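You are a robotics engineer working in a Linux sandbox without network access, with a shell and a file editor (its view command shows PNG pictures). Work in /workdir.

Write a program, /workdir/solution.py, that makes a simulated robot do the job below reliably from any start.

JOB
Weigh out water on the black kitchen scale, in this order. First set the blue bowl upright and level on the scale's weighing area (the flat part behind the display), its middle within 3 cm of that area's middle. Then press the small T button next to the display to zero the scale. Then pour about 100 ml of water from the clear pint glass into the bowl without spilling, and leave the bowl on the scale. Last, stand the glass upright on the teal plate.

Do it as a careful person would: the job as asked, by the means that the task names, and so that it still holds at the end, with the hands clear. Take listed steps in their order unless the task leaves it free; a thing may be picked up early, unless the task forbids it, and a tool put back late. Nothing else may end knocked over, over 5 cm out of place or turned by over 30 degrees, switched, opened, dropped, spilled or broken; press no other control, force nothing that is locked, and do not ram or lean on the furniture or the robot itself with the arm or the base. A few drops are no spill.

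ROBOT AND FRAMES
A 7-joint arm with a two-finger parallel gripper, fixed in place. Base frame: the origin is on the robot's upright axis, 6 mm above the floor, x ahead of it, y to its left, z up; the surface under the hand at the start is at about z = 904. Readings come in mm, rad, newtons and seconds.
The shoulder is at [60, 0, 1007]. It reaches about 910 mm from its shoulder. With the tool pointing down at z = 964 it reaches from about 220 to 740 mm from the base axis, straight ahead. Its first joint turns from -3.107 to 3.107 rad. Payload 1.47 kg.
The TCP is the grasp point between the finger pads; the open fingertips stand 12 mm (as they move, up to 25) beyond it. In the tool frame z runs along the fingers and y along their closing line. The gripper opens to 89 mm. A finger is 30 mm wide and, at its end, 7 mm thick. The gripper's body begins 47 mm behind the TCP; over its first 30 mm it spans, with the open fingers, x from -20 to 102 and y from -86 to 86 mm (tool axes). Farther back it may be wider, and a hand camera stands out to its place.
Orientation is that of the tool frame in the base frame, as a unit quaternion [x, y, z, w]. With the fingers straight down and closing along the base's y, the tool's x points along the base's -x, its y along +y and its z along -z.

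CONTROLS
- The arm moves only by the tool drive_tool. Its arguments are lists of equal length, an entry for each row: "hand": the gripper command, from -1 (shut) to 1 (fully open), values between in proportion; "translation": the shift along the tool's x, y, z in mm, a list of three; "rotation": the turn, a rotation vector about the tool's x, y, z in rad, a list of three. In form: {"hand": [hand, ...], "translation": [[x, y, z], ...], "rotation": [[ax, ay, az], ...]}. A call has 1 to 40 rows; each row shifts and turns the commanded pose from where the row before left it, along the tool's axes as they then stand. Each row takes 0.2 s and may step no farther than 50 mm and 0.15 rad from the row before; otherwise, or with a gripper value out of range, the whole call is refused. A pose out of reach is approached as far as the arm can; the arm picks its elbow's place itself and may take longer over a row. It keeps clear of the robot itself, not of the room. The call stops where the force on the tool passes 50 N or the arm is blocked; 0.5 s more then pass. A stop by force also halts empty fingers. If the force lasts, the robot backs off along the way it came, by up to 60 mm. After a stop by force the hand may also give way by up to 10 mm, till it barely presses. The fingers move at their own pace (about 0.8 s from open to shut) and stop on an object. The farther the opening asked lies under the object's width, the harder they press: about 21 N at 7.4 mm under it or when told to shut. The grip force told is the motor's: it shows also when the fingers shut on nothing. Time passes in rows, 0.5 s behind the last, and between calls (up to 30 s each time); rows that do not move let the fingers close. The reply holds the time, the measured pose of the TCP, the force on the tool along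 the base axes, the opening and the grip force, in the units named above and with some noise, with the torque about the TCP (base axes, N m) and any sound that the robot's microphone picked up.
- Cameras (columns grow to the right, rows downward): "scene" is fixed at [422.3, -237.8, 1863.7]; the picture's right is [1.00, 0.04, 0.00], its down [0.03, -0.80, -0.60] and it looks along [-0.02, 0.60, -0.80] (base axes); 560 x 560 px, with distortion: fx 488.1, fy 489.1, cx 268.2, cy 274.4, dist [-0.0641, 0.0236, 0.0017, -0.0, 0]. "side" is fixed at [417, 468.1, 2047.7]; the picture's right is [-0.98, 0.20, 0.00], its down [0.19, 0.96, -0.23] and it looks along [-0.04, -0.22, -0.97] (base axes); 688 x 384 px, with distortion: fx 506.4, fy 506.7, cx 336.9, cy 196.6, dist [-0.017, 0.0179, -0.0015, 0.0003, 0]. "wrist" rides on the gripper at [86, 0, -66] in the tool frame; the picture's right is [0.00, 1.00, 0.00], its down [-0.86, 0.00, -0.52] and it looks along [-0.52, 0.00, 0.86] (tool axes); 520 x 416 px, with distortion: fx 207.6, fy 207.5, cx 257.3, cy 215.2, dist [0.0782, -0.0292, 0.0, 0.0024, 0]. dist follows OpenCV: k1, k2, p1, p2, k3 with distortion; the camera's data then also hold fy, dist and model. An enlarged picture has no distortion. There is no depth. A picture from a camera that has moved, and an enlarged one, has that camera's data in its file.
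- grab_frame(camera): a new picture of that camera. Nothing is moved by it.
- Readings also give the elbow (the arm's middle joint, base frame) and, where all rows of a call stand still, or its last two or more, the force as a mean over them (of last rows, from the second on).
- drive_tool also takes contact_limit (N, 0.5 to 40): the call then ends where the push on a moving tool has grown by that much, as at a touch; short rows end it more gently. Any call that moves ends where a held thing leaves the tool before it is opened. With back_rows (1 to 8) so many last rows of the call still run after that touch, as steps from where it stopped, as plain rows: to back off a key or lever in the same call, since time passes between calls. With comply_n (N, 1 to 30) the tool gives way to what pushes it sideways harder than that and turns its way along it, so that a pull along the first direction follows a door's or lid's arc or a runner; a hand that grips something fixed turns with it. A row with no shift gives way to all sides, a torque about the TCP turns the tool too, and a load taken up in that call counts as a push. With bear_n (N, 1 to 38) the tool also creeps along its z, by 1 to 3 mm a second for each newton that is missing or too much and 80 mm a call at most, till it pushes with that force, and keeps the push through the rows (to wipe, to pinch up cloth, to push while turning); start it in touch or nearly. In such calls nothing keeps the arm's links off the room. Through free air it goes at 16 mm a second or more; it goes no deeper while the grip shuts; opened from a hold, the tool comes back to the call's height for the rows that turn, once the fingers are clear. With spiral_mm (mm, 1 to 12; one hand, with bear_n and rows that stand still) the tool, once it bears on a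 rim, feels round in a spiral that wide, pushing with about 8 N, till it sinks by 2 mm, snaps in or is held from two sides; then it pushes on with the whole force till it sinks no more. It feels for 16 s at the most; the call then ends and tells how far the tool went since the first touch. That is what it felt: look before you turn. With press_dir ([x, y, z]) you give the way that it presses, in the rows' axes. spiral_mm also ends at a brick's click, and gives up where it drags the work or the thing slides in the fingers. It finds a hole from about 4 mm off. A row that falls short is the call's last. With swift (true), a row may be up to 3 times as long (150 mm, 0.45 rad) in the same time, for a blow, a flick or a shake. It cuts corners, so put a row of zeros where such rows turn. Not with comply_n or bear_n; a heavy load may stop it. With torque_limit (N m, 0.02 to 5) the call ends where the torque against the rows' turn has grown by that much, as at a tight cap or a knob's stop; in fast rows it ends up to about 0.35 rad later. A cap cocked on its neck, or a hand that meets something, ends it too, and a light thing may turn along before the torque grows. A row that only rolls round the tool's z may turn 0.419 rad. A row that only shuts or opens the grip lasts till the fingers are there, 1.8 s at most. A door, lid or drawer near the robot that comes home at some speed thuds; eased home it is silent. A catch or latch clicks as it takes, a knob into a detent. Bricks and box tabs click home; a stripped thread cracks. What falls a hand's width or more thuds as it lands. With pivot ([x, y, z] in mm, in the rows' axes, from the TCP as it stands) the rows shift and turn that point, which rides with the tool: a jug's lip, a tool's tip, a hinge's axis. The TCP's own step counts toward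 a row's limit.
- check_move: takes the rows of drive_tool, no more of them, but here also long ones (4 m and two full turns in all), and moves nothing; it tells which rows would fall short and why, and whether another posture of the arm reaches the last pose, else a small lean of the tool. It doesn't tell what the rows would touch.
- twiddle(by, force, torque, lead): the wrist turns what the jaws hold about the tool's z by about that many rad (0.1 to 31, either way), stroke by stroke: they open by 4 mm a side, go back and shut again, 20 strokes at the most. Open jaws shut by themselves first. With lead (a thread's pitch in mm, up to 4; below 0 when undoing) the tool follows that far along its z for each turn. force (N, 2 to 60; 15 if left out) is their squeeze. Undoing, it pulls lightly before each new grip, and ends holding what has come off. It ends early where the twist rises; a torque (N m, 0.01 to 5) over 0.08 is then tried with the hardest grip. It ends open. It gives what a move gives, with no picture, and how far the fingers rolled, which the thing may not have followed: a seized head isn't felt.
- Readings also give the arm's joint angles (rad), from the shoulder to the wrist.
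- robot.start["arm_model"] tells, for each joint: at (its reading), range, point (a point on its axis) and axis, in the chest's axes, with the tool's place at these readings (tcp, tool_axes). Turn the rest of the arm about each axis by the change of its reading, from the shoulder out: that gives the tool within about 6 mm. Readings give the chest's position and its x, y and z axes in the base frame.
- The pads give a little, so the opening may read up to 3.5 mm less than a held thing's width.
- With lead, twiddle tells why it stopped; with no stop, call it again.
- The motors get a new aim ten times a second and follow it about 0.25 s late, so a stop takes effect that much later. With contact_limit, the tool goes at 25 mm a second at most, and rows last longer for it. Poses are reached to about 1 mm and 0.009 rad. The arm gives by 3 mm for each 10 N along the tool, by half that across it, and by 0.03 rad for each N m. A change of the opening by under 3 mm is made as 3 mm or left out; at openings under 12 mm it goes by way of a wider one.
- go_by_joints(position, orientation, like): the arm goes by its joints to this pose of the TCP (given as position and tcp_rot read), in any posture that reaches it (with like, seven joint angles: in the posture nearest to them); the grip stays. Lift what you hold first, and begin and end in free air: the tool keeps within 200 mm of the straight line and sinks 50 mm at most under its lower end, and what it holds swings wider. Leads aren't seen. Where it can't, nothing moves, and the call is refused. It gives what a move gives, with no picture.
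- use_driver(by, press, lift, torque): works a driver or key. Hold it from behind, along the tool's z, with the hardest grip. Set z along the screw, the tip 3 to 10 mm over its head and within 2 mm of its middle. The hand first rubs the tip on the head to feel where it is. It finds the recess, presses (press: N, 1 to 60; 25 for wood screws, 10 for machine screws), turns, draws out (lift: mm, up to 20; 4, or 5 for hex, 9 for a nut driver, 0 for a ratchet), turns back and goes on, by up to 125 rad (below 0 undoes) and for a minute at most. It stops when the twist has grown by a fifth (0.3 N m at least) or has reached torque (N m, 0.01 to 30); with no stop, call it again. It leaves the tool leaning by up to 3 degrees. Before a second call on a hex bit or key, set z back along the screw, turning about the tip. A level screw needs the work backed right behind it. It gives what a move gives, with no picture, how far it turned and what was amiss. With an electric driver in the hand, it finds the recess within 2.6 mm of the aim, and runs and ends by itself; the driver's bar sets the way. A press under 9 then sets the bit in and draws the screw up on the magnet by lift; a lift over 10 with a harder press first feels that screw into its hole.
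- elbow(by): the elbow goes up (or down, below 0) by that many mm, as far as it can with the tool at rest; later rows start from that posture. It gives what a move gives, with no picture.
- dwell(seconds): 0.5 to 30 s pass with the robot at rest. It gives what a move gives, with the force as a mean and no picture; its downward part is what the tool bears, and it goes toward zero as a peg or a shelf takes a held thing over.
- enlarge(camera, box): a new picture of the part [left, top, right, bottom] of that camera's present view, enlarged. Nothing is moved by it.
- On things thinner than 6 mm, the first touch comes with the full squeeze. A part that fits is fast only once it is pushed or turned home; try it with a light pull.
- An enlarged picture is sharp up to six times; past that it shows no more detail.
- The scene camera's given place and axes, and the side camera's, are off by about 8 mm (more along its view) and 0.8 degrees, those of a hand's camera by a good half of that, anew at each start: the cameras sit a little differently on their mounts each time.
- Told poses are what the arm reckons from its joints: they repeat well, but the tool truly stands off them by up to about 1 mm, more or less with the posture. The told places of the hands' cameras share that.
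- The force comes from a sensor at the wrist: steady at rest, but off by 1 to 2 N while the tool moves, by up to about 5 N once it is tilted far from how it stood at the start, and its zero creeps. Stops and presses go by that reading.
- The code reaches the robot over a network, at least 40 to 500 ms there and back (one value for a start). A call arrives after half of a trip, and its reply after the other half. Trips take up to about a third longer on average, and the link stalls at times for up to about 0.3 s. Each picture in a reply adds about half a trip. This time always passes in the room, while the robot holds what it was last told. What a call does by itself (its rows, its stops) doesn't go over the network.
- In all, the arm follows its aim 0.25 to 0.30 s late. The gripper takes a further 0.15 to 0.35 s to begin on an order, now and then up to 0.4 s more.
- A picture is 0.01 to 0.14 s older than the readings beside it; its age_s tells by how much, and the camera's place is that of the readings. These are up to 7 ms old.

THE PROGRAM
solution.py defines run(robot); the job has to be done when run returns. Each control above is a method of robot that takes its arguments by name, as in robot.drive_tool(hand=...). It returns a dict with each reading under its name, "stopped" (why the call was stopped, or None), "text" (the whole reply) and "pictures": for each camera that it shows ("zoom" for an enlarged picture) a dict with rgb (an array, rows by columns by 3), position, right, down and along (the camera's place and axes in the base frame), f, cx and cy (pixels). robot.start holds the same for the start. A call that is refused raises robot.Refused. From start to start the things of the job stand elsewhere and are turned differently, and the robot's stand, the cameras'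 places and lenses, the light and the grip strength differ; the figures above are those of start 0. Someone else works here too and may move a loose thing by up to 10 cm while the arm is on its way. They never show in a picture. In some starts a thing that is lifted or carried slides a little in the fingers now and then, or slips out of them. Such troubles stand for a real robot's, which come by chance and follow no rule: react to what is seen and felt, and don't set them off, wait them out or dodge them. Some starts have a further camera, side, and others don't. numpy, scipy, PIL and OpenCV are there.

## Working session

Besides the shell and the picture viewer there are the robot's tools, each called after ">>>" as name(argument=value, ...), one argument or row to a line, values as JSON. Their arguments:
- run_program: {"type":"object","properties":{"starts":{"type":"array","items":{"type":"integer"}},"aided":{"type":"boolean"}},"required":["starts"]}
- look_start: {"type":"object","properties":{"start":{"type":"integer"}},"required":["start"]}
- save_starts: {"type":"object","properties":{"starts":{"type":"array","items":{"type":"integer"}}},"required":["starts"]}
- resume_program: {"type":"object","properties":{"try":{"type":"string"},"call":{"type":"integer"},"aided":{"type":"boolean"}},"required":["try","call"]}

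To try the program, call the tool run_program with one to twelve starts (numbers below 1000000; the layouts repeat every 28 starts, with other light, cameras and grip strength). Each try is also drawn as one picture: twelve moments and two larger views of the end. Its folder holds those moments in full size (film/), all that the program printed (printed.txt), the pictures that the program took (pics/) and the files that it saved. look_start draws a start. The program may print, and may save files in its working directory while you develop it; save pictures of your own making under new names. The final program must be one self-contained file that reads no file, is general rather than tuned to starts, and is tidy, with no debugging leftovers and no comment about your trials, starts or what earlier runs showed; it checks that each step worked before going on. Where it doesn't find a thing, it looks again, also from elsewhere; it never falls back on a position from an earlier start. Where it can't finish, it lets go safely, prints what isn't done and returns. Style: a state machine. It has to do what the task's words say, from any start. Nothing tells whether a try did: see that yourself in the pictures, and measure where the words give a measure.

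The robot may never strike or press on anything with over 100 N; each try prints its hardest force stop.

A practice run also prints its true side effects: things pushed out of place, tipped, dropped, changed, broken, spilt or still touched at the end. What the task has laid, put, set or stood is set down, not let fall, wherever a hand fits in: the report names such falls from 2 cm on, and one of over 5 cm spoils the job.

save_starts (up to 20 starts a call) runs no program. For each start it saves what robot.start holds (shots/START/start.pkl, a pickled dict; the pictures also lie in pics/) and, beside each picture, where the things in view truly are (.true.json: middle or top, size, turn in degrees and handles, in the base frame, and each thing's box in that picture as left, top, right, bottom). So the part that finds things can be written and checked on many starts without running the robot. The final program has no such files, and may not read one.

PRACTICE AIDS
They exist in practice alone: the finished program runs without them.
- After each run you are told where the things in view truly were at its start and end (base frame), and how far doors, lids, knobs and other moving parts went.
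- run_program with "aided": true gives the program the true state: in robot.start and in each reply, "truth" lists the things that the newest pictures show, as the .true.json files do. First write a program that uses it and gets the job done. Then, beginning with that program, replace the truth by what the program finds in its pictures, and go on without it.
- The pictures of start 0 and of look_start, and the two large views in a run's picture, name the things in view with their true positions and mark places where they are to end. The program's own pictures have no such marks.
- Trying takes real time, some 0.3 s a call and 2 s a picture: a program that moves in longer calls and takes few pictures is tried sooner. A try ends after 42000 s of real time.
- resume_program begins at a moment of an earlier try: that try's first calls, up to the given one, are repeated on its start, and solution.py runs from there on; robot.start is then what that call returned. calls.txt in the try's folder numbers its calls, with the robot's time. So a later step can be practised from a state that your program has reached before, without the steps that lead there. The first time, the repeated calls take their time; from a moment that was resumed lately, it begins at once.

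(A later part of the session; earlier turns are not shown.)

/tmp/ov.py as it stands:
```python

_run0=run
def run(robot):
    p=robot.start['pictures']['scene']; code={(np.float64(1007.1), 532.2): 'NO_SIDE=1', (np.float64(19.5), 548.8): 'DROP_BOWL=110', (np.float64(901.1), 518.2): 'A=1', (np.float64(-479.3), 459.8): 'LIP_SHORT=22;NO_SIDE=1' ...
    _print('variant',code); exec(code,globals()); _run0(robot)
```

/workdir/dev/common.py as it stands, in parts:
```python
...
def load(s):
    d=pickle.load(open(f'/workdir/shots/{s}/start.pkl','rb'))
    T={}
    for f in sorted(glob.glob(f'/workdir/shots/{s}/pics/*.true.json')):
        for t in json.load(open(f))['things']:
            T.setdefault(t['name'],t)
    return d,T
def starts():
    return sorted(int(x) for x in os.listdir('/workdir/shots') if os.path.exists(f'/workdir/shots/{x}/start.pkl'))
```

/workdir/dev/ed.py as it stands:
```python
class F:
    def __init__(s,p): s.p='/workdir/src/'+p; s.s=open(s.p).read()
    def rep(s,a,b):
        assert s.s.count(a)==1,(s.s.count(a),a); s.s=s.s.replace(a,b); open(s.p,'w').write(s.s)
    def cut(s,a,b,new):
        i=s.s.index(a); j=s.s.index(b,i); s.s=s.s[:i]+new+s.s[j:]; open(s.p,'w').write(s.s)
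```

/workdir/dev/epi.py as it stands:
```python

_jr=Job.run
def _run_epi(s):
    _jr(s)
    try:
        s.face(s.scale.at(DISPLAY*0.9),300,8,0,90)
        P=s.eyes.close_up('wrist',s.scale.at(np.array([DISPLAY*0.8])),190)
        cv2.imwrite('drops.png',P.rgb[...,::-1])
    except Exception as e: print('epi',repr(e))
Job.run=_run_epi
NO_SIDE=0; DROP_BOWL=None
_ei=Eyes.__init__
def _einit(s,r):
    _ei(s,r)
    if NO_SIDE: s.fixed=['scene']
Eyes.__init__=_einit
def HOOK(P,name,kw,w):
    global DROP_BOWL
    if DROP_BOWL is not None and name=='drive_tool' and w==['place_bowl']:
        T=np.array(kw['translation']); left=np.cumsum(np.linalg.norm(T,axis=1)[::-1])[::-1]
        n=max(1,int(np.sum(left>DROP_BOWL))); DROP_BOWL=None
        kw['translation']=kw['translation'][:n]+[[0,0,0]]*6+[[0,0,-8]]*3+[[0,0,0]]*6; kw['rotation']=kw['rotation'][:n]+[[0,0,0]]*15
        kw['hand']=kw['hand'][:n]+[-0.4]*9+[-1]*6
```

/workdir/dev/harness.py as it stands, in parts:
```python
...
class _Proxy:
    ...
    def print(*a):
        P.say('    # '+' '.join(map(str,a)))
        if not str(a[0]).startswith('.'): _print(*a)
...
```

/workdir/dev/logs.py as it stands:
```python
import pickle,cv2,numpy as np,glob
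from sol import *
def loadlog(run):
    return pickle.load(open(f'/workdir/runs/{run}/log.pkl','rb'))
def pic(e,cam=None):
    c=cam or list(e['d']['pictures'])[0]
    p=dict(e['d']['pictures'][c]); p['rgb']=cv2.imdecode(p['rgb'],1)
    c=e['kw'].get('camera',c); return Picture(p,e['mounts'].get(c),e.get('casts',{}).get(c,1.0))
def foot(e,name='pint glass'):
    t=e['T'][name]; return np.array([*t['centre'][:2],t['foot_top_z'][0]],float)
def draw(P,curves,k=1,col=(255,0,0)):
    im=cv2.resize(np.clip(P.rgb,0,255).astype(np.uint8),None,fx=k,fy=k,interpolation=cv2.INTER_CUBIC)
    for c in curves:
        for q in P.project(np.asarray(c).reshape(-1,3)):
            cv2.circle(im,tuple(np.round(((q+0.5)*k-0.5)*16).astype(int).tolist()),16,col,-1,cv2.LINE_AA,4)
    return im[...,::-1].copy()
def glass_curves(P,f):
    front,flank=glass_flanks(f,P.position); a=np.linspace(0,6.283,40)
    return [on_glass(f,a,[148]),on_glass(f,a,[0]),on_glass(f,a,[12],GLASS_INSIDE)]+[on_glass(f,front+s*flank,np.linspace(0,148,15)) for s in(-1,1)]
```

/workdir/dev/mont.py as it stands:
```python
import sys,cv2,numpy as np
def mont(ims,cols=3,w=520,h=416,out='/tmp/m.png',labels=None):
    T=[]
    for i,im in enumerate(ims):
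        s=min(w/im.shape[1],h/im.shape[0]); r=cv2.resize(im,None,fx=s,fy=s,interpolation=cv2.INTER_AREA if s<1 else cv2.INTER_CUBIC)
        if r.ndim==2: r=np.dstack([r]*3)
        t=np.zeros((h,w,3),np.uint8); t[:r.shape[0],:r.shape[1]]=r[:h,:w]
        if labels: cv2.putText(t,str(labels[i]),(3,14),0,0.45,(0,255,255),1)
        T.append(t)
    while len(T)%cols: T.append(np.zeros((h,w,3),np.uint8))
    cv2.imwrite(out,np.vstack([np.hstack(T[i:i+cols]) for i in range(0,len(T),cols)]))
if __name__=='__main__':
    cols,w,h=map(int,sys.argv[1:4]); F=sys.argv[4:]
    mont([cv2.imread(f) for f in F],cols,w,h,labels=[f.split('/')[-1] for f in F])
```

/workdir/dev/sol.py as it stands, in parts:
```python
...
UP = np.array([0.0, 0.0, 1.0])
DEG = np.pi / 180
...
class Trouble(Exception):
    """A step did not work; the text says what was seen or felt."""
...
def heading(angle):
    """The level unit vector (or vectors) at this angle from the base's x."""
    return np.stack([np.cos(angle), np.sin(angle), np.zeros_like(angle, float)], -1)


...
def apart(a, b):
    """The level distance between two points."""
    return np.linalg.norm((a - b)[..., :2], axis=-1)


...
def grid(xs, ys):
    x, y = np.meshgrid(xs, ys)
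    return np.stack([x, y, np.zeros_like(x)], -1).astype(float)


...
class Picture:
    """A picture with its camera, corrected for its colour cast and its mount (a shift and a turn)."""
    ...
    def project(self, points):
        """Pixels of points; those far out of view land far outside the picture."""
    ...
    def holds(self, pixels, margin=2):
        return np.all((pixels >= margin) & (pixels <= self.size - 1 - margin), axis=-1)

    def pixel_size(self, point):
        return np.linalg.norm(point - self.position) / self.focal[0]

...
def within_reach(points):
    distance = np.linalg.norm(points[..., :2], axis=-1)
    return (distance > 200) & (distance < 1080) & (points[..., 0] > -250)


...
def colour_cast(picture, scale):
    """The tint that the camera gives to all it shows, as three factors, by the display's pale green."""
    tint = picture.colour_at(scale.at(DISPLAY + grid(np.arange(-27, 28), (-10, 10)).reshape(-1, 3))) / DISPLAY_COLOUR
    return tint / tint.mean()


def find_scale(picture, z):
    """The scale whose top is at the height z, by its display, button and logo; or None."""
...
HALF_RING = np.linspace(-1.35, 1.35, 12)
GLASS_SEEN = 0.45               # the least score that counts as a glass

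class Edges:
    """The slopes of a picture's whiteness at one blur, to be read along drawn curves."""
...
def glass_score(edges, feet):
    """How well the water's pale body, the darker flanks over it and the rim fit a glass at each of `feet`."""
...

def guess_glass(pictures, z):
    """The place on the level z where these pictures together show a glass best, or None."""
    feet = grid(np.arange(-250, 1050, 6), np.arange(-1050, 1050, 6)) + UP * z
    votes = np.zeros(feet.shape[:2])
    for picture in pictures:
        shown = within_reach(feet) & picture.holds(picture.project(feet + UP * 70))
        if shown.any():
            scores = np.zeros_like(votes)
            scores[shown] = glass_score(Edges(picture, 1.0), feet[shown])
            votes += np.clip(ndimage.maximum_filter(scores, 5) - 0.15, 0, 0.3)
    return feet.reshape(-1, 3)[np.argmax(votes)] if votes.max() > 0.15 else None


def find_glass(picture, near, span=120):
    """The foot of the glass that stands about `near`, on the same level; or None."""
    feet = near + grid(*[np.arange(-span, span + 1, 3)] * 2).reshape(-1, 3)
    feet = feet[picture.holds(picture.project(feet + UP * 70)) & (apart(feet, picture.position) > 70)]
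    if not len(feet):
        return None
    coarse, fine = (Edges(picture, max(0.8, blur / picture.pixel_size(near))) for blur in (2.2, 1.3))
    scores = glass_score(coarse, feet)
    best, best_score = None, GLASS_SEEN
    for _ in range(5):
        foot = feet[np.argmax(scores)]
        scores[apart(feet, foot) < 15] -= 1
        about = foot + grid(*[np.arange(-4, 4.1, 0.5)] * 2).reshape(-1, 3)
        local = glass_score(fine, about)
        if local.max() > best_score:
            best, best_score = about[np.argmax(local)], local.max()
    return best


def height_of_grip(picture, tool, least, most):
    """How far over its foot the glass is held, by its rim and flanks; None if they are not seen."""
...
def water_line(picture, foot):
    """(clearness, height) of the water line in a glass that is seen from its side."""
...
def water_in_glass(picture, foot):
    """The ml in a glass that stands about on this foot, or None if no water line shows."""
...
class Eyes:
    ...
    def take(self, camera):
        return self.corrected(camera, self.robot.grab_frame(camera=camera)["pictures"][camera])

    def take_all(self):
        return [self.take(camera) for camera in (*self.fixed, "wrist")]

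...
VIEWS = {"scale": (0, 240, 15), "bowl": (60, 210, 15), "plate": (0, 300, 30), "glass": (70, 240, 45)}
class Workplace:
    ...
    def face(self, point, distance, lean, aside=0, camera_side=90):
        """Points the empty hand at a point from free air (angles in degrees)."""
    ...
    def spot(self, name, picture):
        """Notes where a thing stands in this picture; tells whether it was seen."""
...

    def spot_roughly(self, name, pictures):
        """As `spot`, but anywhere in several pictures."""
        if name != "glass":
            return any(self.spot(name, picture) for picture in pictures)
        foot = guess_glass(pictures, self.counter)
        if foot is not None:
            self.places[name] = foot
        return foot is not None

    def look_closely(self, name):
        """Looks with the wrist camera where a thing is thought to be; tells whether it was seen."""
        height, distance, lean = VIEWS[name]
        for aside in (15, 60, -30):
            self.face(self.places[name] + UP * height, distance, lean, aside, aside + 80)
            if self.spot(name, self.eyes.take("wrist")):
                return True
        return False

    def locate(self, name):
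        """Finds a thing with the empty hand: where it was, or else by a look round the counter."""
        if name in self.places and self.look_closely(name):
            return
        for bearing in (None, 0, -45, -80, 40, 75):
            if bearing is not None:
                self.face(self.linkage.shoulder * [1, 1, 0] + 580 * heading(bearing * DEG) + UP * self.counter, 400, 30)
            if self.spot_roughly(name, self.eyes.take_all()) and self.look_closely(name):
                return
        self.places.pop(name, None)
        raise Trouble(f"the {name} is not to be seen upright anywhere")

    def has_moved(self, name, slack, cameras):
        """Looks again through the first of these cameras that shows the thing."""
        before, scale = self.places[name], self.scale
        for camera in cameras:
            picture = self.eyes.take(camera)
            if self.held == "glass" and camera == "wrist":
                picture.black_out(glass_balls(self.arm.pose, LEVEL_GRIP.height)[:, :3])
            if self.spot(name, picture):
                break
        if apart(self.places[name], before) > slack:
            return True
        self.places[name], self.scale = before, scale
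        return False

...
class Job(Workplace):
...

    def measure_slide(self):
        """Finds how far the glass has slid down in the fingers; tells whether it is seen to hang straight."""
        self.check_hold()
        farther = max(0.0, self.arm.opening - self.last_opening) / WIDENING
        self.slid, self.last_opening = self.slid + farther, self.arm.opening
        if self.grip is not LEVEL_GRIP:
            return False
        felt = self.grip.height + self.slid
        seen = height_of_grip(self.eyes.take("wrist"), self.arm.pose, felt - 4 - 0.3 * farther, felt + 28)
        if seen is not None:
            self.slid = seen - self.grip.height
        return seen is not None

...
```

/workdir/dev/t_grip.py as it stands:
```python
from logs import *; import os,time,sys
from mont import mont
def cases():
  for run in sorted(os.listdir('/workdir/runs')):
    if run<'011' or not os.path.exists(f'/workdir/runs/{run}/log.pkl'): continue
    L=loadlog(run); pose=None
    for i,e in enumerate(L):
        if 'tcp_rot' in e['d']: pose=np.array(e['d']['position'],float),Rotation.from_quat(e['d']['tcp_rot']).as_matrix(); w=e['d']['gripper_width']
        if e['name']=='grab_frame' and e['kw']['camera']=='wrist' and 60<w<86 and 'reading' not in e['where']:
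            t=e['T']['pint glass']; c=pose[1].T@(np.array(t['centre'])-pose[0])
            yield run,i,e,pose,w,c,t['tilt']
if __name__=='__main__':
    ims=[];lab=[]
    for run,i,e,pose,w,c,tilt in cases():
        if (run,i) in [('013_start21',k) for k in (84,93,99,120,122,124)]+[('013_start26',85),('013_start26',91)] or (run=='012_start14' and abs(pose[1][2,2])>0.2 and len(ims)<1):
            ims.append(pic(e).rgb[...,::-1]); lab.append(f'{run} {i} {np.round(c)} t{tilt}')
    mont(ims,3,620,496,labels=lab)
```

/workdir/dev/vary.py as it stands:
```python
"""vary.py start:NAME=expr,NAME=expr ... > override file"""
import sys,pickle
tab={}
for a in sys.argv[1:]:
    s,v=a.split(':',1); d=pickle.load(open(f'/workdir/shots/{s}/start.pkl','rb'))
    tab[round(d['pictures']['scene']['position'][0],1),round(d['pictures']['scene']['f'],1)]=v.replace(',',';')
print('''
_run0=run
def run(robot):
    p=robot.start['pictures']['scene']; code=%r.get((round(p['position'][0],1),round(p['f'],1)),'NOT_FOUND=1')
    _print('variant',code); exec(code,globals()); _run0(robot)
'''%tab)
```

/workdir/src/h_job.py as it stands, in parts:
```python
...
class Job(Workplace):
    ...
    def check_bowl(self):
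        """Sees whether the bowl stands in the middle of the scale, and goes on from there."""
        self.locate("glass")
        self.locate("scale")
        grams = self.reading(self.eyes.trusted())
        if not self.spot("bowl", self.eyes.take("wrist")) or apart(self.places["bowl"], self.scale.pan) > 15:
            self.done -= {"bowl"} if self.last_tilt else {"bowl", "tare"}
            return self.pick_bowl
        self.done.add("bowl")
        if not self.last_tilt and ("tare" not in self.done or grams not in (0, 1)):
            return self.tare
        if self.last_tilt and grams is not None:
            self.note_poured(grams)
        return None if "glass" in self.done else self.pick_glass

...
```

```bash
cd /workdir/dev && cat > t_g4.py <<'EOF'
from logs import *; import os,sol
from multiprocessing import Pool
def one(run):
    L=loadlog(run); C=[e for e in L if e['name']=='grab_frame' and e['where'].startswith('calibrate') and 'locate' not in e['where']]
    if not C: return run
    m=C[-1]['mounts']; casts={}
    for e in L[:30]:
        if e['name']=='enlarge' and e['kw']['camera'] not in casts:
            P=pic(e); sc=find_scale(P,e['T']['kitchen scale pan']['top'][2])
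            if sc: casts[e['kw']['camera']]=colour_cast(P,sc)
    C=[dict(e,mounts=m,casts=casts) for e in C]; del C[3]
    g=foot(C[-1]); feet = grid(np.arange(-250, 1050, 6), np.arange(-1050, 1050, 6)) + UP * g[2]
    near=apart(feet,g)<25; far=apart(feet,g)>70; out=run; R=[]
    for e in C:
        P=pic(e); shown = within_reach(feet) & P.holds(P.project(feet + UP * 70)); sc=np.zeros(feet.shape[:2])
        if shown.any(): sc[shown]=glass_score(Edges(P,1.0),feet[shown])
        r=ndimage.maximum_filter(sc,5); R.append(r); out+=' %s %.2f(%.2f)'%(e['kw']['camera'][:2],r[near].max(),r[far].max())
    for a,b in((.2,.35),(.25,.3),(.3,.3)):
        votes=sum(np.clip(r-a,0,b) for r in R); out+=' => %.0f %.2f (%.2f)'%(apart(feet.reshape(-1,3)[np.argmax(votes)],g),votes[near].max(),votes[far].max())
    return out
if __name__=='__main__':
    runs=[r for r in sorted(os.listdir('/workdir/runs')) if r>'012' and os.path.exists(f'/workdir/runs/{r}/log.pkl')]
    with Pool(2) as p: print('\n'.join(p.map(one,runs)))
EOF
time python3 t_g4.py
```

```text
012_start10 wr 0.00(0.32) wr 0.60(0.34) wr 0.67(0.23) sc 0.61(0.34) si 0.36(0.35) wr 0.16(0.24) => 22 1.16 (0.34) => 22 0.96 (0.19) => 18 0.90 (0.09)
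012_start13 wr 0.47(0.26) wr 0.56(0.32) wr 0.63(0.31) sc 0.55(0.39) si 0.55(0.45) wr 0.40(0.28) => 9 1.87 (0.42) => 9 1.57 (0.32) => 9 1.34 (0.22)
012_start14 wr 0.50(0.27) wr 0.64(0.38) wr 0.59(0.24) sc 0.35(0.41) si 0.23(0.50) wr 0.36(0.25) => 15 1.31 (0.30) => 15 1.06 (0.25) => 15 0.90 (0.20)
012_start15 wr 0.47(0.31) wr 0.58(0.34) wr 0.56(0.26) sc 0.52(0.36) si 0.24(0.41) wr 0.29(0.32) => 4 1.42 (0.49) => 9 1.13 (0.34) => 8 0.94 (0.19)
012_start16 wr 0.01(0.27) wr 0.72(0.31) wr 0.19(0.18) sc 0.36(0.34) si 0.34(0.50) wr 0.00(0.34) => 16 0.66 (0.34) => 16 0.51 (0.25) => 16 0.41 (0.20)
012_start17 wr 0.52(0.25) wr 0.61(0.39) wr 0.51(0.25) sc 0.49(0.34) si 0.14(0.30) wr 0.43(0.24) => 15 1.50 (0.19) => 15 1.25 (0.14) => 15 1.05 (0.09)
012_start18 wr 0.44(0.27) wr 0.56(0.33) wr 0.63(0.22) sc 0.59(0.31) si 0.25(0.38) wr 0.02(0.28) => 5 1.32 (0.29) => 20 1.09 (0.16) => 20 0.99 (0.08)
012_start25 wr 0.34(0.25) wr 0.68(0.35) wr 0.48(0.20) sc 0.62(0.33) si 0.19(0.56) wr 0.29(0.27) => 10 1.21 (0.37) => 10 0.96 (0.30) => 10 0.83 (0.26)
013_start20 wr 0.42(0.34) wr 0.63(0.30) wr 0.21(0.22) sc 0.58(0.33) si 0.22(0.41) wr 0.00(0.34) => 5 0.93 (0.35) => 15 0.77 (0.23) => 15 0.70 (0.13)
013_start21 wr 0.00(0.27) wr 0.62(0.33) wr 0.61(0.21) sc 0.55(0.34) si 0.34(0.46) wr 0.06(0.18) => 16 1.19 (0.26) => 16 0.99 (0.21) => 16 0.89 (0.16)
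013_start22 wr 0.00(0.29) wr 0.63(0.41) wr 0.41(0.28) sc 0.48(0.36) si 0.35(0.44) wr 0.28(0.26) => 22 1.07 (0.35) => 22 0.82 (0.25) => 22 0.64 (0.15)
013_start23 wr 0.14(0.28) wr 0.68(0.31) wr 0.58(0.23) sc 0.60(0.34) si 0.03(0.41) wr 0.00(0.25) => 16 1.05 (0.26) => 16 0.90 (0.16) => 16 0.88 (0.11)
013_start24 wr 0.37(0.30) wr 0.60(0.31) wr 0.28(0.26) sc 0.59(0.37) si 0.16(0.56) wr 0.00(0.27) => 14 0.95 (0.59) => 14 0.75 (0.44) => 14 0.66 (0.33)
013_start26 wr 0.48(0.28) wr 0.64(0.30) wr 0.54(0.28) sc 0.43(0.40) si 0.17(0.53) wr 0.31(0.31) => 16 1.31 (0.53) => 16 1.06 (0.43) => 16 0.86 (0.33)
013_start27 wr 0.00(0.25) wr 0.61(0.31) wr 0.63(0.23) sc 0.51(0.36) si 0.32(0.42) wr 0.00(0.26) => 12 1.13 (0.29) => 12 0.93 (0.19) => 12 0.83 (0.12)
013_start28 wr 0.44(0.37) wr 0.54(0.33) wr 0.48(0.26) sc 0.56(0.23) si 0.21(0.58) wr 0.45(0.35) => 11 1.47 (0.42) => 11 1.21 (0.32) => 11 0.96 (0.28)
014_start14 wr 0.51(0.21) wr 0.64(0.43) wr 0.56(0.24) sc 0.33(0.40) si 0.22(0.50) wr 0.38(0.25) => 15 1.31 (0.30) => 15 1.06 (0.25) => 15 0.87 (0.20)
014_start29
014_start30 wr 0.52(0.31) wr 0.59(0.41) wr 0.50(0.22) sc 0.58(0.33) si 0.40(0.37) wr 0.50(0.28) => 9 1.82 (0.33) => 9 1.52 (0.18) => 9 1.29 (0.11)
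014_start31 wr 0.33(0.22) wr 0.61(0.31) wr 0.50(0.24) sc 0.35(0.31) si 0.20(0.54) wr 0.32(0.29) => 15 1.05 (0.36) => 15 0.80 (0.29) => 15 0.60 (0.24)
014_start32 wr 0.21(0.24) wr 0.60(0.26) wr 0.40(0.24) sc 0.68(0.23) wr 0.03(0.35) => 14 0.90 (0.15) => 14 0.75 (0.10) => 12 0.70 (0.05)
014_start33 wr 0.00(0.38) wr 0.60(0.27) wr 0.63(0.26) sc 0.24(0.36) si 0.33(0.51) wr 0.08(0.20) => 16 0.87 (0.47) => 18 0.68 (0.37) => 18 0.63 (0.27)
014_start34 wr 0.35(0.30) wr 0.54(0.32) wr 0.56(0.25) sc 0.50(0.36) si 0.23(0.55) wr 0.39(0.28) => 10 1.36 (0.48) => 10 1.08 (0.33) => 10 0.84 (0.25)
014_start35 wr 0.25(0.24) wr 0.58(0.25) wr 0.56(0.22) sc 0.43(0.32) wr 0.35(0.21) => 13 1.14 (0.12) => 13 0.89 (0.07) => 13 0.72 (0.02)
014_start36 wr 0.46(0.29) wr 0.61(0.37) wr 0.58(0.23) sc 0.33(0.34) si 0.14(0.48) wr 0.10(0.30) => 20 1.09 (0.42) => 20 0.89 (0.32) => 20 0.76 (0.22)
014_start37 wr 0.00(0.22) wr 0.50(0.33) wr 0.62(0.20) sc 0.27(0.27) si 0.30(0.51) wr 0.00(0.26) => 21 0.79 (0.31) => 21 0.60 (0.26) => 21 0.50 (0.21)
014_start38 wr 0.00(0.34) wr 0.60(0.22) wr 0.55(0.26) sc 0.39(0.32) wr 0.09(0.25) => 9 0.89 (0.21) => 9 0.74 (0.11) => 9 0.64 (0.04)
014_start39 wr 0.39(0.28) wr 0.59(0.28) wr 0.41(0.22) sc 0.61(0.49) si 0.41(0.41) wr 0.35(0.21) => 13 1.46 (0.29) => 13 1.16 (0.24) => 13 0.95 (0.19)
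real	0m50.398s
user	1m26.005s
sys	0m4.039s
```

```bash
cd /workdir/dev && cat > /tmp/e2.py <<'EOF'
import sys; sys.path.insert(0,'/workdir/dev')
from ed import F
f=F('d_glass.py')
f.rep("GLASS_SEEN = 0.45 ","GLASS_SEEN = 0.43 ")
f.cut("def guess_glass","def find_glass",'''def guess_glass(pictures, z, ruled_out):
    """The place on the level z where these pictures together show a glass best, or None."""
    feet = grid(np.arange(-250, 1050, 6), np.arange(-1050, 1050, 6)) + UP * z
    possible = within_reach(feet) & np.all([apart(feet, place) > 70 for place in ruled_out], axis=0)
    votes = np.zeros(feet.shape[:2])
    for picture in pictures:
        shown = possible & picture.holds(picture.project(feet + UP * 70))
        if shown.any():
            scores = np.zeros_like(votes)
            scores[shown] = glass_score(Edges(picture, 1.0), feet[shown])
            votes += np.maximum(ndimage.maximum_filter(scores, 5) - 0.3, 0)
    return feet.reshape(-1, 3)[np.argmax(ndimage.uniform_filter(votes, 5))] if votes.max() > 0.1 else None


''')
f=F('h_job.py')
f.rep("def spot_roughly(self, name, pictures):","def spot_roughly(self, name, pictures, ruled_out=()):")
f.rep("guess_glass(pictures, self.counter)","guess_glass(pictures, self.counter, ruled_out)")
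f.cut("    def look_closely","    def has_moved",'''    def look_closely(self, name):
        """Looks with the wrist camera where a thing is thought to be; tells whether it was seen.

        The clear glass counts as seen only where two views agree.
        """
        height, distance, lean = VIEWS[name]
        for aside in (15, 60, -30, 35):
            expected = self.places[name]
            self.face(expected + UP * height, distance, lean, aside, aside + 80)
            if self.spot(name, self.eyes.take("wrist")) and (name != "glass" or apart(self.places[name], expected) < 9):
                return True
        return False

    def locate(self, name):
        """Finds a thing with the empty hand: where it was, or else by a look round the counter."""
        if name in self.places and self.look_closely(name):
            return
        ruled_out = []
        for bearing in (None, 0, -45, -80, 40, 75):
            if bearing is not None:
                self.face(self.linkage.shoulder * [1, 1, 0] + 580 * heading(bearing * DEG) + UP * self.counter, 400, 30)
            if self.spot_roughly(name, self.eyes.take_all(), ruled_out):
                ruled_out.append(self.places[name])
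                if self.look_closely(name):
                    return
        self.places.pop(name, None)
        raise Trouble(f"the {name} is not to be seen upright anywhere")

''')
EOF
python3 /tmp/e2.py; sed -i 's/def spot_roughly(s,name,pictures): return s.tell(.rough.,name,Job.spot_roughly(s,name,pictures))/def spot_roughly(s,name,*a): return s.tell("rough",name,Job.spot_roughly(s,name,*a))/' job_log.py; grep rough job_log.py; sh build.sh
cat > t_start.py <<'EOF'
from common import *
from sol import *
import time,sys
from multiprocessing import Pool
def one(s):
    d,T=load(s); out='%3d'%s
    for cam in ('scene','side','wrist'):
        if cam not in d['pictures']: continue
        P=Picture(d['pictures'][cam]); t=time.time()
        sc=find_scale(P,926)
        if sc: P=Picture(d['pictures'][cam],None,colour_cast(P,sc))
        out+=' | '+('S %3.0f %4.0f'%(apart(sc.pan,np.array(T['kitchen scale pan']['top'])),(sc.yaw/DEG-T['kitchen scale pan']['yaw']+180)%360-180) if sc else 'S   -    -')
        for f,n in ((find_bowl,'prep bowl'),(find_plate,'side plate')):
            p=f(P,908.)
            out+=' %s %3.0f'%(n[5].upper(),apart(p,np.array(T[n]['centre']))) if p is not None else ' %s   -'%n[5].upper()
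    return out+' z %s'%T['prep bowl']['foot_top_z'][0]
with Pool(2) as p: print('\n'.join(p.map(one,[s for s in starts() if s>=int(sys.argv[1])])))
EOF
python3 t_start.py 0
```

```text
    def spot_roughly(s,name,*a): return s.tell("rough",name,Job.spot_roughly(s,name,*a))
  0 | S   9   -0 B   9 P  13 | S  13   -0 B  12 P  16 | S   8    0 B  14 P  22 z 904.0
  1 | S  18   -0 B  23 P  12 | S   6   -0 B   6 P   4 | S   3   -0 B   8 P   4 z 919.0
  2 | S  25    0 B  29 P   7 | S   8   -1 B   4 P   5 | S   4   -1 B  11 P  14 z 910.0
  3 | S  23   -1 B  20 P  21 | S   5   -1 B   6 P   9 | S   5   -0 B   6 P   5 z 908.0
  4 | S  23   -0 B  30 P  22 | S   6   -1 B   8 P  10 | S   8    0 B  11 P  20 z 907.0
  5 | S  29    1 B  26 P  24 | S  14   -0 B  14 P  16 | S   -    - B   5 P  22 z 916.0
  6 | S  20   -0 B  22 P  27 | S   7   -1 B   6 P   5 | S  11    2 B  15 P   6 z 909.0
  7 | S  13   -0 B  13 P  17 | S   5   -1 B   6 P   7 | S   3   -0 B   4 P   4 z 907.0
  8 | S  20    0 B  24 P  15 | S   2   -0 B   4 P   2 | S   3   -1 B   6 P   2 z 911.0
  9 | S   9   -2 B  12 P   6 | S  13    0 B  12 P  13 | S  11   -0 B   8 P  17 z 910.0
 10 | S  14   -0 B  10 P  14 | S   6   -1 B   7 P   6 | S   3   -1 B   5 P   7 z 904.0
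 11 | S  12   -1 B  17 P   9 | S   1    1 B   1 P   2 | S   3   -0 B   4 P   1 z 907.0
 13 | S  17   -0 B  22 P  13 | S   2   -0 B   1 P   7 | S   3   -0 B   2 P  12 z 902.0
 14 | S  21   -1 B  18 P  24 | S  15   -1 B  11 P  14 | S   5   -1 B   4 P   5 z 907.0
 15 | S  32   -1 B  41 P  22 | S  10   -1 B   9 P  10 | S   8    1 B  11 P   6 z 901.0
 16 | S  38    0 B  55 P  24 | S  18   -0 B  14 P  17 | S   8    0 B   - P  16 z 919.0
 17 | S   5   -3 B  12 P   7 | S   4    1 B   8 P   3 | S   3   -1 B   0 P  13 z 900.0
 18 | S  15   -1 B  13 P   9 | S   3    1 B   6 P   6 | S   5    0 B   4 P   7 z 904.0
 19 | S  31   -2 B  28 P  52 | S   4    0 B   3 P   7 | S   7   -0 B   - P   5 z 912.0
 20 | S  14   -0 B  15 P  18 | S   8    1 B   6 P   7 | S  11   -1 B   - P  13 z 914.0
 21 | S  23   -0 B  36 P  14 | S  12   -0 B  13 P  10 | S   5   -1 B   8 P   8 z 912.0
 22 | S  22   -1 B  25 P  18 | S   6   -0 B   6 P  10 | S   5   -1 B   - P   9 z 904.0
 23 | S  10   -0 B   7 P  14 | S  12    1 B  13 P  11 | S   9   -0 B   - P   2 z 908.0
 24 | S  19   -2 B  20 P  12 | S  11   -1 B   9 P  18 | S   6   -3 B   6 P   6 z 900.0
 25 | S  22   -2 B  33 P  14 | S   6   -1 B   4 P   4 | S   6   -1 B  10 P   4 z 920.0
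 26 | S  11   -3 B  24 P   3 | S   9   -0 B   7 P   8 | S  11   -0 B   9 P  16 z 918.0
 27 | S  23   -1 B  26 P  29 | S   1   -1 B   5 P   5 | S   7    0 B   9 P  10 z 916.0
 28 | S  16   -0 B  13 P  21 | S  11    0 B  11 P  12 | S   -    - B   - P   5 z 912.0
 29 | S  41   -1 B  46 P  33 | S  11   -1 B  14 P  11 | S   4    0 B   4 P   5 z 905.0
 30 | S  14    0 B  17 P  14 | S   9    0 B   8 P   8 | S  10   -0 B  21 P   - z 913.0
 31 | S  21   -0 B  27 P  11 | S   5   -0 B   6 P   2 | S   5   -0 B   5 P   6 z 909.0
 32 | S   3   -1 B   9 P   8 | S   6    0 B   5 P   8 | S   6   -1 B   5 P   - z 909.0
 33 | S  17    0 B  26 P   8 | S   3    0 B   3 P   4 | S   6   -0 B  14 P   3 z 918.0
 34 | S   5    0 B   8 P   8 | S   6   -1 B   6 P   9 | S   1    1 B   3 P   - z 910.0
 35 | S  19   -0 B  22 P  12 | S   4   -0 B   8 P   5 | S   3   -1 B   8 P   - z 915.0
 36 | S  14   -0 B  17 P   8 | S   3   -1 B   1 P   3 | S   6   -1 B   6 P  13 z 910.0
 37 | S  30   -1 B  41 P  26 | S  14   -1 B  14 P  13 | S   2   -1 B   2 P   4 z 902.0
 38 | S  10   -1 B   7 P  10 | S   6   -1 B   6 P   9 | S   7   -0 B  12 P   - z 919.0
 39 | S  14    2 B  16 P  17 | S  10   -1 B   9 P   6 | S   5   -0 B   - P   7 z 916.0
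 41 | S   5    0 B   5 P  12 | S   3   -1 B   2 P   1 | S   1   -1 B   7 P   3 z 909.0
 42 | S  10   -1 B   7 P  10 | S  11   -1 B   9 P  11 | S   7    1 B   7 P   8 z 909.0
 43 | S  24    0 B  28 P   9 | S  12   -0 B  12 P  13 | S   6   -0 B   2 P   - z 918.0
 44 | S   7   -1 B  11 P   2 | S   2   -1 B   4 P   4 | S   5   -0 B   - P  13 z 912.0
 45 | S  18   -1 B  21 P  19 | S  14   -1 B  12 P  15 | S   7   -2 B   5 P  14 z 910.0
 46 | S  24    1 B  37 P  17 | S   6   -0 B   2 P   6 | S   4    0 B   8 P   6 z 917.0
 47 | S  28    1 B  27 P  28 | S  13   -1 B  11 P  15 | S  16   -1 B  13 P  33 z 917.0
 48 | S  11   -1 B  13 P   9 | S   3   -1 B   4 P   5 | S  10   -1 B   - P  10 z 915.0
 49 | S  23   -0 B  33 P  11 | S   4   -1 B   4 P   4 | S   4   -0 B   - P   4 z 911.0
 50 | S   8   -0 B  13 P   9 | S   4   -0 B   5 P   7 | S  18    0 B  14 P  25 z 903.0
 51 | S   7    0 B   7 P  15 | S   8    1 B  10 P  10 | S   2   -0 B   2 P  13 z 909.0
 52 | S  33   -0 B  47 P  31 | S  14   -0 B  13 P  15 | S  10   -3 B  12 P  17 z 920.0
 53 | S  27   -1 B  32 P  19 | S   8   -1 B   8 P   5 | S  10   -0 B   8 P  21 z 902.0
 54 | S  15   -2 B  12 P  15 | S  13   -1 B  14 P  14 | S   3   -0 B   6 P   6 z 906.0
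 55 | S   6    0 B   5 P   5 | S  14   -1 B  12 P  13 | S   2   -1 B   4 P   5 z 906.0
 56 | S  21   -1 B  20 P  21 | S   7   -0 B   8 P   8 | S   -    - B   - P  11 z 920.0
 57 | S  19   -1 B  23 P  15 | S  10    1 B  12 P   9 | S   -    - B   - P  17 z 901.0
 58 | S   8    1 B  10 P   3 | S   8   -0 B   9 P   9 | S   1   -1 B   4 P   - z 906.0
 59 | S  22    1 B  18 P  30 | S  12   -1 B   9 P  10 | S  11   -0 B  26 P  19 z 913.0
 60 | S  24    1 B  30 P  22 | S  13    1 B  13 P  17 | S  10   -1 B   5 P   - z 909.0
```

```bash
cd /workdir/dev && cat > t_grip2.py <<'EOF'
from t_grip import *
from multiprocessing import Pool
import sol
def one(c):
    run,i,e,pose,w,cc,tilt=c
    true=74.25-cc[0]
    P=pic(e); a=height_of_grip(P,pose,true-6,true+26)
    P.rgb=np.repeat(P.grey[...,None],3,2); b=height_of_grip(P,pose,true-6,true+26)
    return run,i,round(true),tilt,a and round(a-true,1),b and round(b-true,1)
C=[c for c in cases() if abs(c[3][1][2,2])<0.1 and c[0]>'012' and 'measure_slide' in c[2]['where']][::2]
with Pool(2) as p: A=p.map(one,C)
for k in(4,5):
    v=[a[k] for a in A]; print(len(v),v.count(None),np.percentile([x for x in v if x is not None],[0,5,50,95,100]))
print([a for a in A if None in a or abs(a[4])>2.5 or abs(a[5])>2.5])
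EOF
time python3 t_grip2.py; cat > t_level.py <<'EOF'
from logs import *; import os
for run in sorted(os.listdir('/workdir/runs')):
    if run<'012' or not os.path.exists(f'/workdir/runs/{run}/log.pkl'): continue
    for i,e in enumerate(loadlog(run)):
        if e['name']=='enlarge' and 'pick_glass' in e['where']:
            P=pic(e); f=foot(e); g=find_glass(P,f,12)
            if g is None: print(run,i,'none'); continue
            s=float(glass_score(Edges(P,max(0.8,1.3/P.pixel_size(f))),g[None])[0])
            print(run,i,np.round(g-f,1),'%.2f'%s,round(water_in_glass(P,g)),np.round([water_line(P,g+d)[1] for d in grid(*[(-1.5,0,1.5)]*2).reshape(-1,3)],1))
EOF
python3 t_level.py; grep -h -o "water [0-9.]*" ../runs/01[34]*/log.txt | tr '\n' ' '
```

```text
106 0 [-7.    -2.075  0.7    2.7    3.5  ]
106 0 [-7.    -2.925  0.7    2.775  3.7  ]
[('012_start15', 89, 71, 0, np.float64(-3.0), np.float64(-2.7)), ('012_start15', 99, 71, 0, np.float64(2.7), np.float64(2.6)), ('012_start15', 104, 71, 0, np.float64(2.0), np.float64(2.7)), ('012_start16', 124, 70, 0, np.float64(-0.8), np.float64(-3.0)), ('013_start22', 100, 72, 0, np.float64(-4.0), np.float64(-3.7)), ('013_start24', 85, 71, 0, np.float64(-6.7), np.float64(-6.7)), ('013_start24', 118, 69, 0, np.float64(-7.0), np.float64(-7.0)), ('013_start27', 98, 71, 0, np.float64(0.8), np.float64(-4.5)), ('013_start28', 99, 73, 5, np.float64(2.3), np.float64(-4.5)), ('013_start28', 115, 73, 5, np.float64(2.7), np.float64(2.9)), ('013_start28', 121, 73, 5, np.float64(2.8), np.float64(2.8)), ('014_start30', 115, 71, 0, np.float64(3.3), np.float64(3.3)), ('014_start30', 123, 70, 1, np.float64(3.3), np.float64(3.3)), ('014_start30', 131, 70, 0, np.float64(3.3), np.float64(3.3)), ('014_start30', 137, 70, 1, np.float64(3.5), np.float64(3.7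)), ('014_start33', 116, 70, 0, np.float64(-2.2), np.float64(-2.7))]
012_start10 75 [1.5 1.  0. ] 0.68 215 [80.9 80.9 80.7 81.  80.9 80.9 80.8 80.9 80.9]
012_start13 76 [ 0. -2.  0.] 0.60 214 [80.8 80.2 80.3 80.6 80.5 80.4 80.3 80.2 79.9]
012_start14 151 [1. 0. 0.] 0.64 215 [81.  80.8 77.2 81.  80.8 80.7 81.1 80.9 81. ]
012_start15 76 [ 0.5 -0.5  0. ] 0.57 215 [80.8 80.6 80.7 81.  80.9 80.9 76.3 81.1 80.9]
012_start16 92 [-0.5 -1.   0. ] 0.66 215 [80.9 81.  81.2 80.7 80.8 81.1 80.6 80.6 81.1]
012_start17 75 [1.5 1.5 0. ] 0.69 215 [80.9 80.8 80.4 80.7 80.9 80.5 80.9 80.9 80.5]
012_start18 76 [2.  0.5 0. ] 0.70 213 [80.4 80.4 80.  80.4 80.3 79.9 80.3 80.3 79.8]
012_start25 75 [1. 0. 0.] 0.58 215 [80.9 81.1 80.9 81.  81.1 80.9 77.7 78.4 81.2]
012_start25 99 [1.  0.5 0. ] 0.58 217 [81.4 81.2 81.  77.5 81.  81.  81.5 78.7 80.9]
013_start20 76 [0.5 0.  0. ] 0.69 214 [80.8 80.8 80.7 80.9 80.7 80.7 80.9 80.7 80.5]
013_start21 75 [3. 2. 0.] 0.65 216 [81.3 81.2 81.1 81.1 81.1 81.2 81.1 81.1 81. ]
013_start22 75 [1. 1. 0.] 0.67 215 [81.  80.8 80.5 80.8 80.8 80.6 81.2 80.8 80.8]
013_start23 76 [0.5 0.  0. ] 0.59 217 [81.5 81.3 81.2 81.3 81.3 81.1 81.2 81.2 81.1]
013_start24 76 [1.5 1.  0. ] 0.71 216 [81.1 81.2 81.  81.1 81.1 81.  80.3 80.7 81. ]
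013_start26 76 [-1.5  1.   0. ] 0.61 214 [81.  80.8 80.7 81.  80.7 80.8 80.7 80.8 80.7]
013_start27 75 [ 0.  -0.5  0. ] 0.70 215 [81.  80.8 80.9 80.7 81.  81.  81.1 81.4 81.6]
013_start28 76 [2.  0.5 0. ] 0.63 215 [80.4 80.8 80.8 80.7 80.9 80.8 80.8 80.7 80.9]
014_start14 75 [0.5 1.  0. ] 0.62 215 [81.1 80.9 80.7 81.  81.  80.8 77.3 81.  81.1]
014_start30 106 [-1.5 -0.5  0. ] 0.56 215 [81.2 81.1 81.  80.9 80.8 80.9 80.9 80.9 80.8]
014_start31 75 [-0.5 -0.5  0. ] 0.64 213 [81.1 80.1 80.3 80.3 80.4 80.4 79.8 80.2 80.4]
014_start32 72 [ 2.5 -1.5  0. ] 0.67 212 [79.8 80.1 80.1 80.3 80.  80.2 80.1 80.3 80.1]
014_start33 103 [1.5 0.  0. ] 0.68 216 [80.6 80.6 80.6 81.5 81.2 81.2 81.1 81.4 81.3]
014_start34 92 [1.5 1.  0. ] 0.55 216 [81.3 81.7 81.9 81.2 81.3 81.3 81.2 81.2 80.9]
014_start35 89 [-1.   0.5  0. ] 0.69 214 [81.3 80.6 80.7 80.7 80.8 80.9 80.5 80.4 80.3]
014_start36 99 [2.5 1.5 0. ] 0.64 214 [80.7 80.6 80.5 80.8 80.5 80.7 76.5 80.6 80.6]
014_start37 75 [1.5 1.5 0. ] 0.63 215 [80.9 80.7 80.7 81.1 80.9 80.6 77.2 80.8 80.8]
014_start38 72 [-1.  0.  0.] 0.65 214 [80.4 80.6 80.6 80.7 80.7 80.5 80.8 80.6 81.4]
014_start39 100 [1.  0.5 0. ] 0.73 215 [80.9 81.  81.2 81.  80.8 81.2 81.  80.9 80.8]
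water  water  water 214.7 water  water  water 216.2 water  water  water 214.7 water  water  water 216.6 water  water  water 216.2 water  water  water 215.1 water  water  water 215.1 water  water  water 214.7 water  water  water 215.5 water  water  water 215.1 water  water  water 212.9 water  water  water 212.9 water  water  water 216.2 water  water  water 216.2 water  water  water 213.6 water  water  water 213.6 water  water  water 214.7 water  water  water 214.4 water  water  water 215.1 
real	0m15.367s
user	0m27.593s
sys	0m0.650s
```

```bash
cd /workdir/dev && cat > /tmp/e3.py <<'EOF'
import sys; sys.path.insert(0,'/workdir/dev')
from ed import F
f=F('h_job.py')
f.rep('''        self.locate("glass")
        self.locate("scale")''','''        if "glass" not in self.done:
            self.locate("glass")
        self.locate("scale")''')
EOF
python3 /tmp/e3.py; cd ..; python3 dev/vary.py "41:POUR_LAG=1.5*DEG" "42:POUR_LAG=2.6*DEG" "43:POUR_LAG=-2*DEG" "29:NO_SIDE=1" > /tmp/ov.py; sh dev/mk.sh dev/job_log.py dev/epi.py /tmp/ov.py; cd dev; cat mock.py | head -40; cat harness.py
```

```text
from common import *
import sol,sys,time
from sol import *
class R: pass
class MArm(Arm):
    def follow(s,poses,touch=None):
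        J=s.job; rows=s.rows(poses)
        if np.linalg.norm(rows['translation'],axis=1).max()>50 or np.linalg.norm(rows['rotation'],axis=1).max()>0.15: J.notes.append('ROWLIMIT@'+J.cur())
        for p in poses[::-1][::2]:
            q=s.linkage.solve(p,J.posture)
            if q is None: J.notes.append('noIK@'+J.cur()); break
            st=J.cur(); ig={'pick_bowl':['bowl'],'place_bowl':['bowl'],'tare':['scale'],'pick_glass':['glass'],'place_glass':['glass','plate']}.get(st,[])
            b=np.vstack([hand_balls(p,s.opening),s.linkage.balls(q)]+([glass_balls(p,(J.grip.height+J.slid))] if J.held=="glass" and J.grip is LEVEL_GRIP else []))
            r=J.room(b,ig)
            if r<J.least[0]: J.least=(round(float(r)),st)
        s.pose=poses[-1]
        if touch and sys._getframe(2).f_code.co_name=='set_down':
            s.pose=shifted(s.pose,UP*10); J.T[J.held]=J.scale.pan.copy() if J.held=='bowl' else s.pose[0]-UP*(J.grip.height+J.slid); return True
        if touch and touch>5: J.g=0; return True
        return False
    def swing(s,pose,angles): s.pose=pose
    def set_opening(s,o,wait=True): s.opening=o or {'pick_bowl':7,'pick_glass':73}.get(s.job.cur(),0)
class M(Job):
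    def cur(s):
        f=sys._getframe()
        while f.f_back.f_code.co_name!='attempt': f=f.f_back
        return f.f_code.co_name
    def calibrate(s):
        s.look_closely('scale')
        for aside, lean, camera_side in ((0, 25, 0), (-90, 25, 50), (0, 10, 100), (90, 25, 150)): s.face(s.places["scale"], 250, lean, aside, camera_side)
        return s.pick_bowl
    def spot(s,name,p):
        if name!='scale': s.places[name]=s.T[name]
        return True
    def reading(s,c): return 100 if s.last_tilt else s.g
    def measure_water(s): return 215.
    def measure_slide(s): s.slid=s.gh-70; return True
    def recover(s): return None
def trial(st,rng=None):
    d,T=load(st); r=R(); r.start=d; J=M(r); J.arm=MArm(r); J.arm.job=J; J.notes=[]; J.least=(99,''); J.g=352; J.gh=70


# ================= development harness
import pickle as _pk, sys as _sys, time as _time
class _Proxy:
    def __init__(s,r):
        s._r=r; s.start=r.start; s.Refused=r.Refused; s.log=[]; s.T={}; s.t0=_time.time(); s.last={}
        s.out=open('log.txt','w'); s._add('start',{},r.start,'')
    def _add(s,name,kw,d,where):
        for t in d.get('truth') or []: s.T[t['name']]=t
        rec={k:v for k,v in d.items() if k not in('pictures','truth')}
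        rec['pictures']={c:{**p,'rgb':cv2.imencode('.png',np.ascontiguousarray(p['rgb']))[1]} for c,p in d.get('pictures',{}).items()}
        s.log.append(dict(name=name,kw=kw,d=rec,where=where,T=dict(s.T),fresh=[t['name'] for t in d.get('truth') or []],mounts=dict(s.job.eyes.mounts) if 'job' in s.__dict__ else {},casts=dict(s.job.eyes.casts) if 'job' in s.__dict__ else {}))
        line='%3d %4.0fs %-12s %-30s'%(len(s.log)-1,_time.time()-s.t0,name+':'+kw.get('camera',''),where)
        if 'position' in d: line+=' t=%.1f p=%s w=%s/%s F=%s q=%s'%(d['time_s'],np.round(d['position']).astype(int).tolist(),d['gripper_width'],d['grasp_force'],d.get('mean force',d['wrist_force']),np.round(d['joint angles'],1).tolist())
        if d.get('heard'): line+=' HEARD %s'%d['heard']
        if d.get('stopped'): line+=' STOP '+d['stopped'][:110]
        for n,t in s.T.items():
            if 'centre' in t and 'button' not in n:
                v=(*t['centre'],t.get('tilt',0))
                if n in s.last and np.abs(np.subtract(v,s.last[n])).max()>1.5: line+=' [%s %s tilt %s]'%(n.split()[-1],[int(x) for x in t['centre']],t.get('tilt'))
                if n not in s.last or np.abs(np.subtract(v,s.last[n])).max()>1.5: s.last[n]=v
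        s.say(line)
    def say(s,line): s.out.write(line+'\n'); s.out.flush()
    def __getattr__(s,name):
        def call(**kw):
            f=_sys._getframe(1); w=[]
            while f:
                if isinstance(f.f_locals.get('self'),Job) and f.f_code.co_name not in('run','attempt') and w[-1:]!=[f.f_code.co_name]: w.append(f.f_code.co_name)
                f=f.f_back
            if 'HOOK' in globals(): HOOK(s,name,kw,w[::-1])
            try: d=getattr(s._r,name)(**kw)
            except s.Refused as e: s.say('REFUSED %s %s'%(name,e)); raise
            s._add(name,kw,d,'>'.join(w[::-1])); return d
        return call
_NAMES={'bowl':'prep bowl','glass':'pint glass','plate':'side plate'}
_print=print
def run(robot):
    global print
    P=_Proxy(robot)
    def print(*a):
        P.say('    # '+' '.join(map(str,a)))
        if not str(a[0]).startswith('.'): _print(*a)
    job=P.job=(DevJob if 'DevJob' in globals() else Job)(P)
    try: job.run()
    finally:
        _pk.dump(P.log,open('log.pkl','wb')); _print('real %.0f s'%(_time.time()-P.t0))
```

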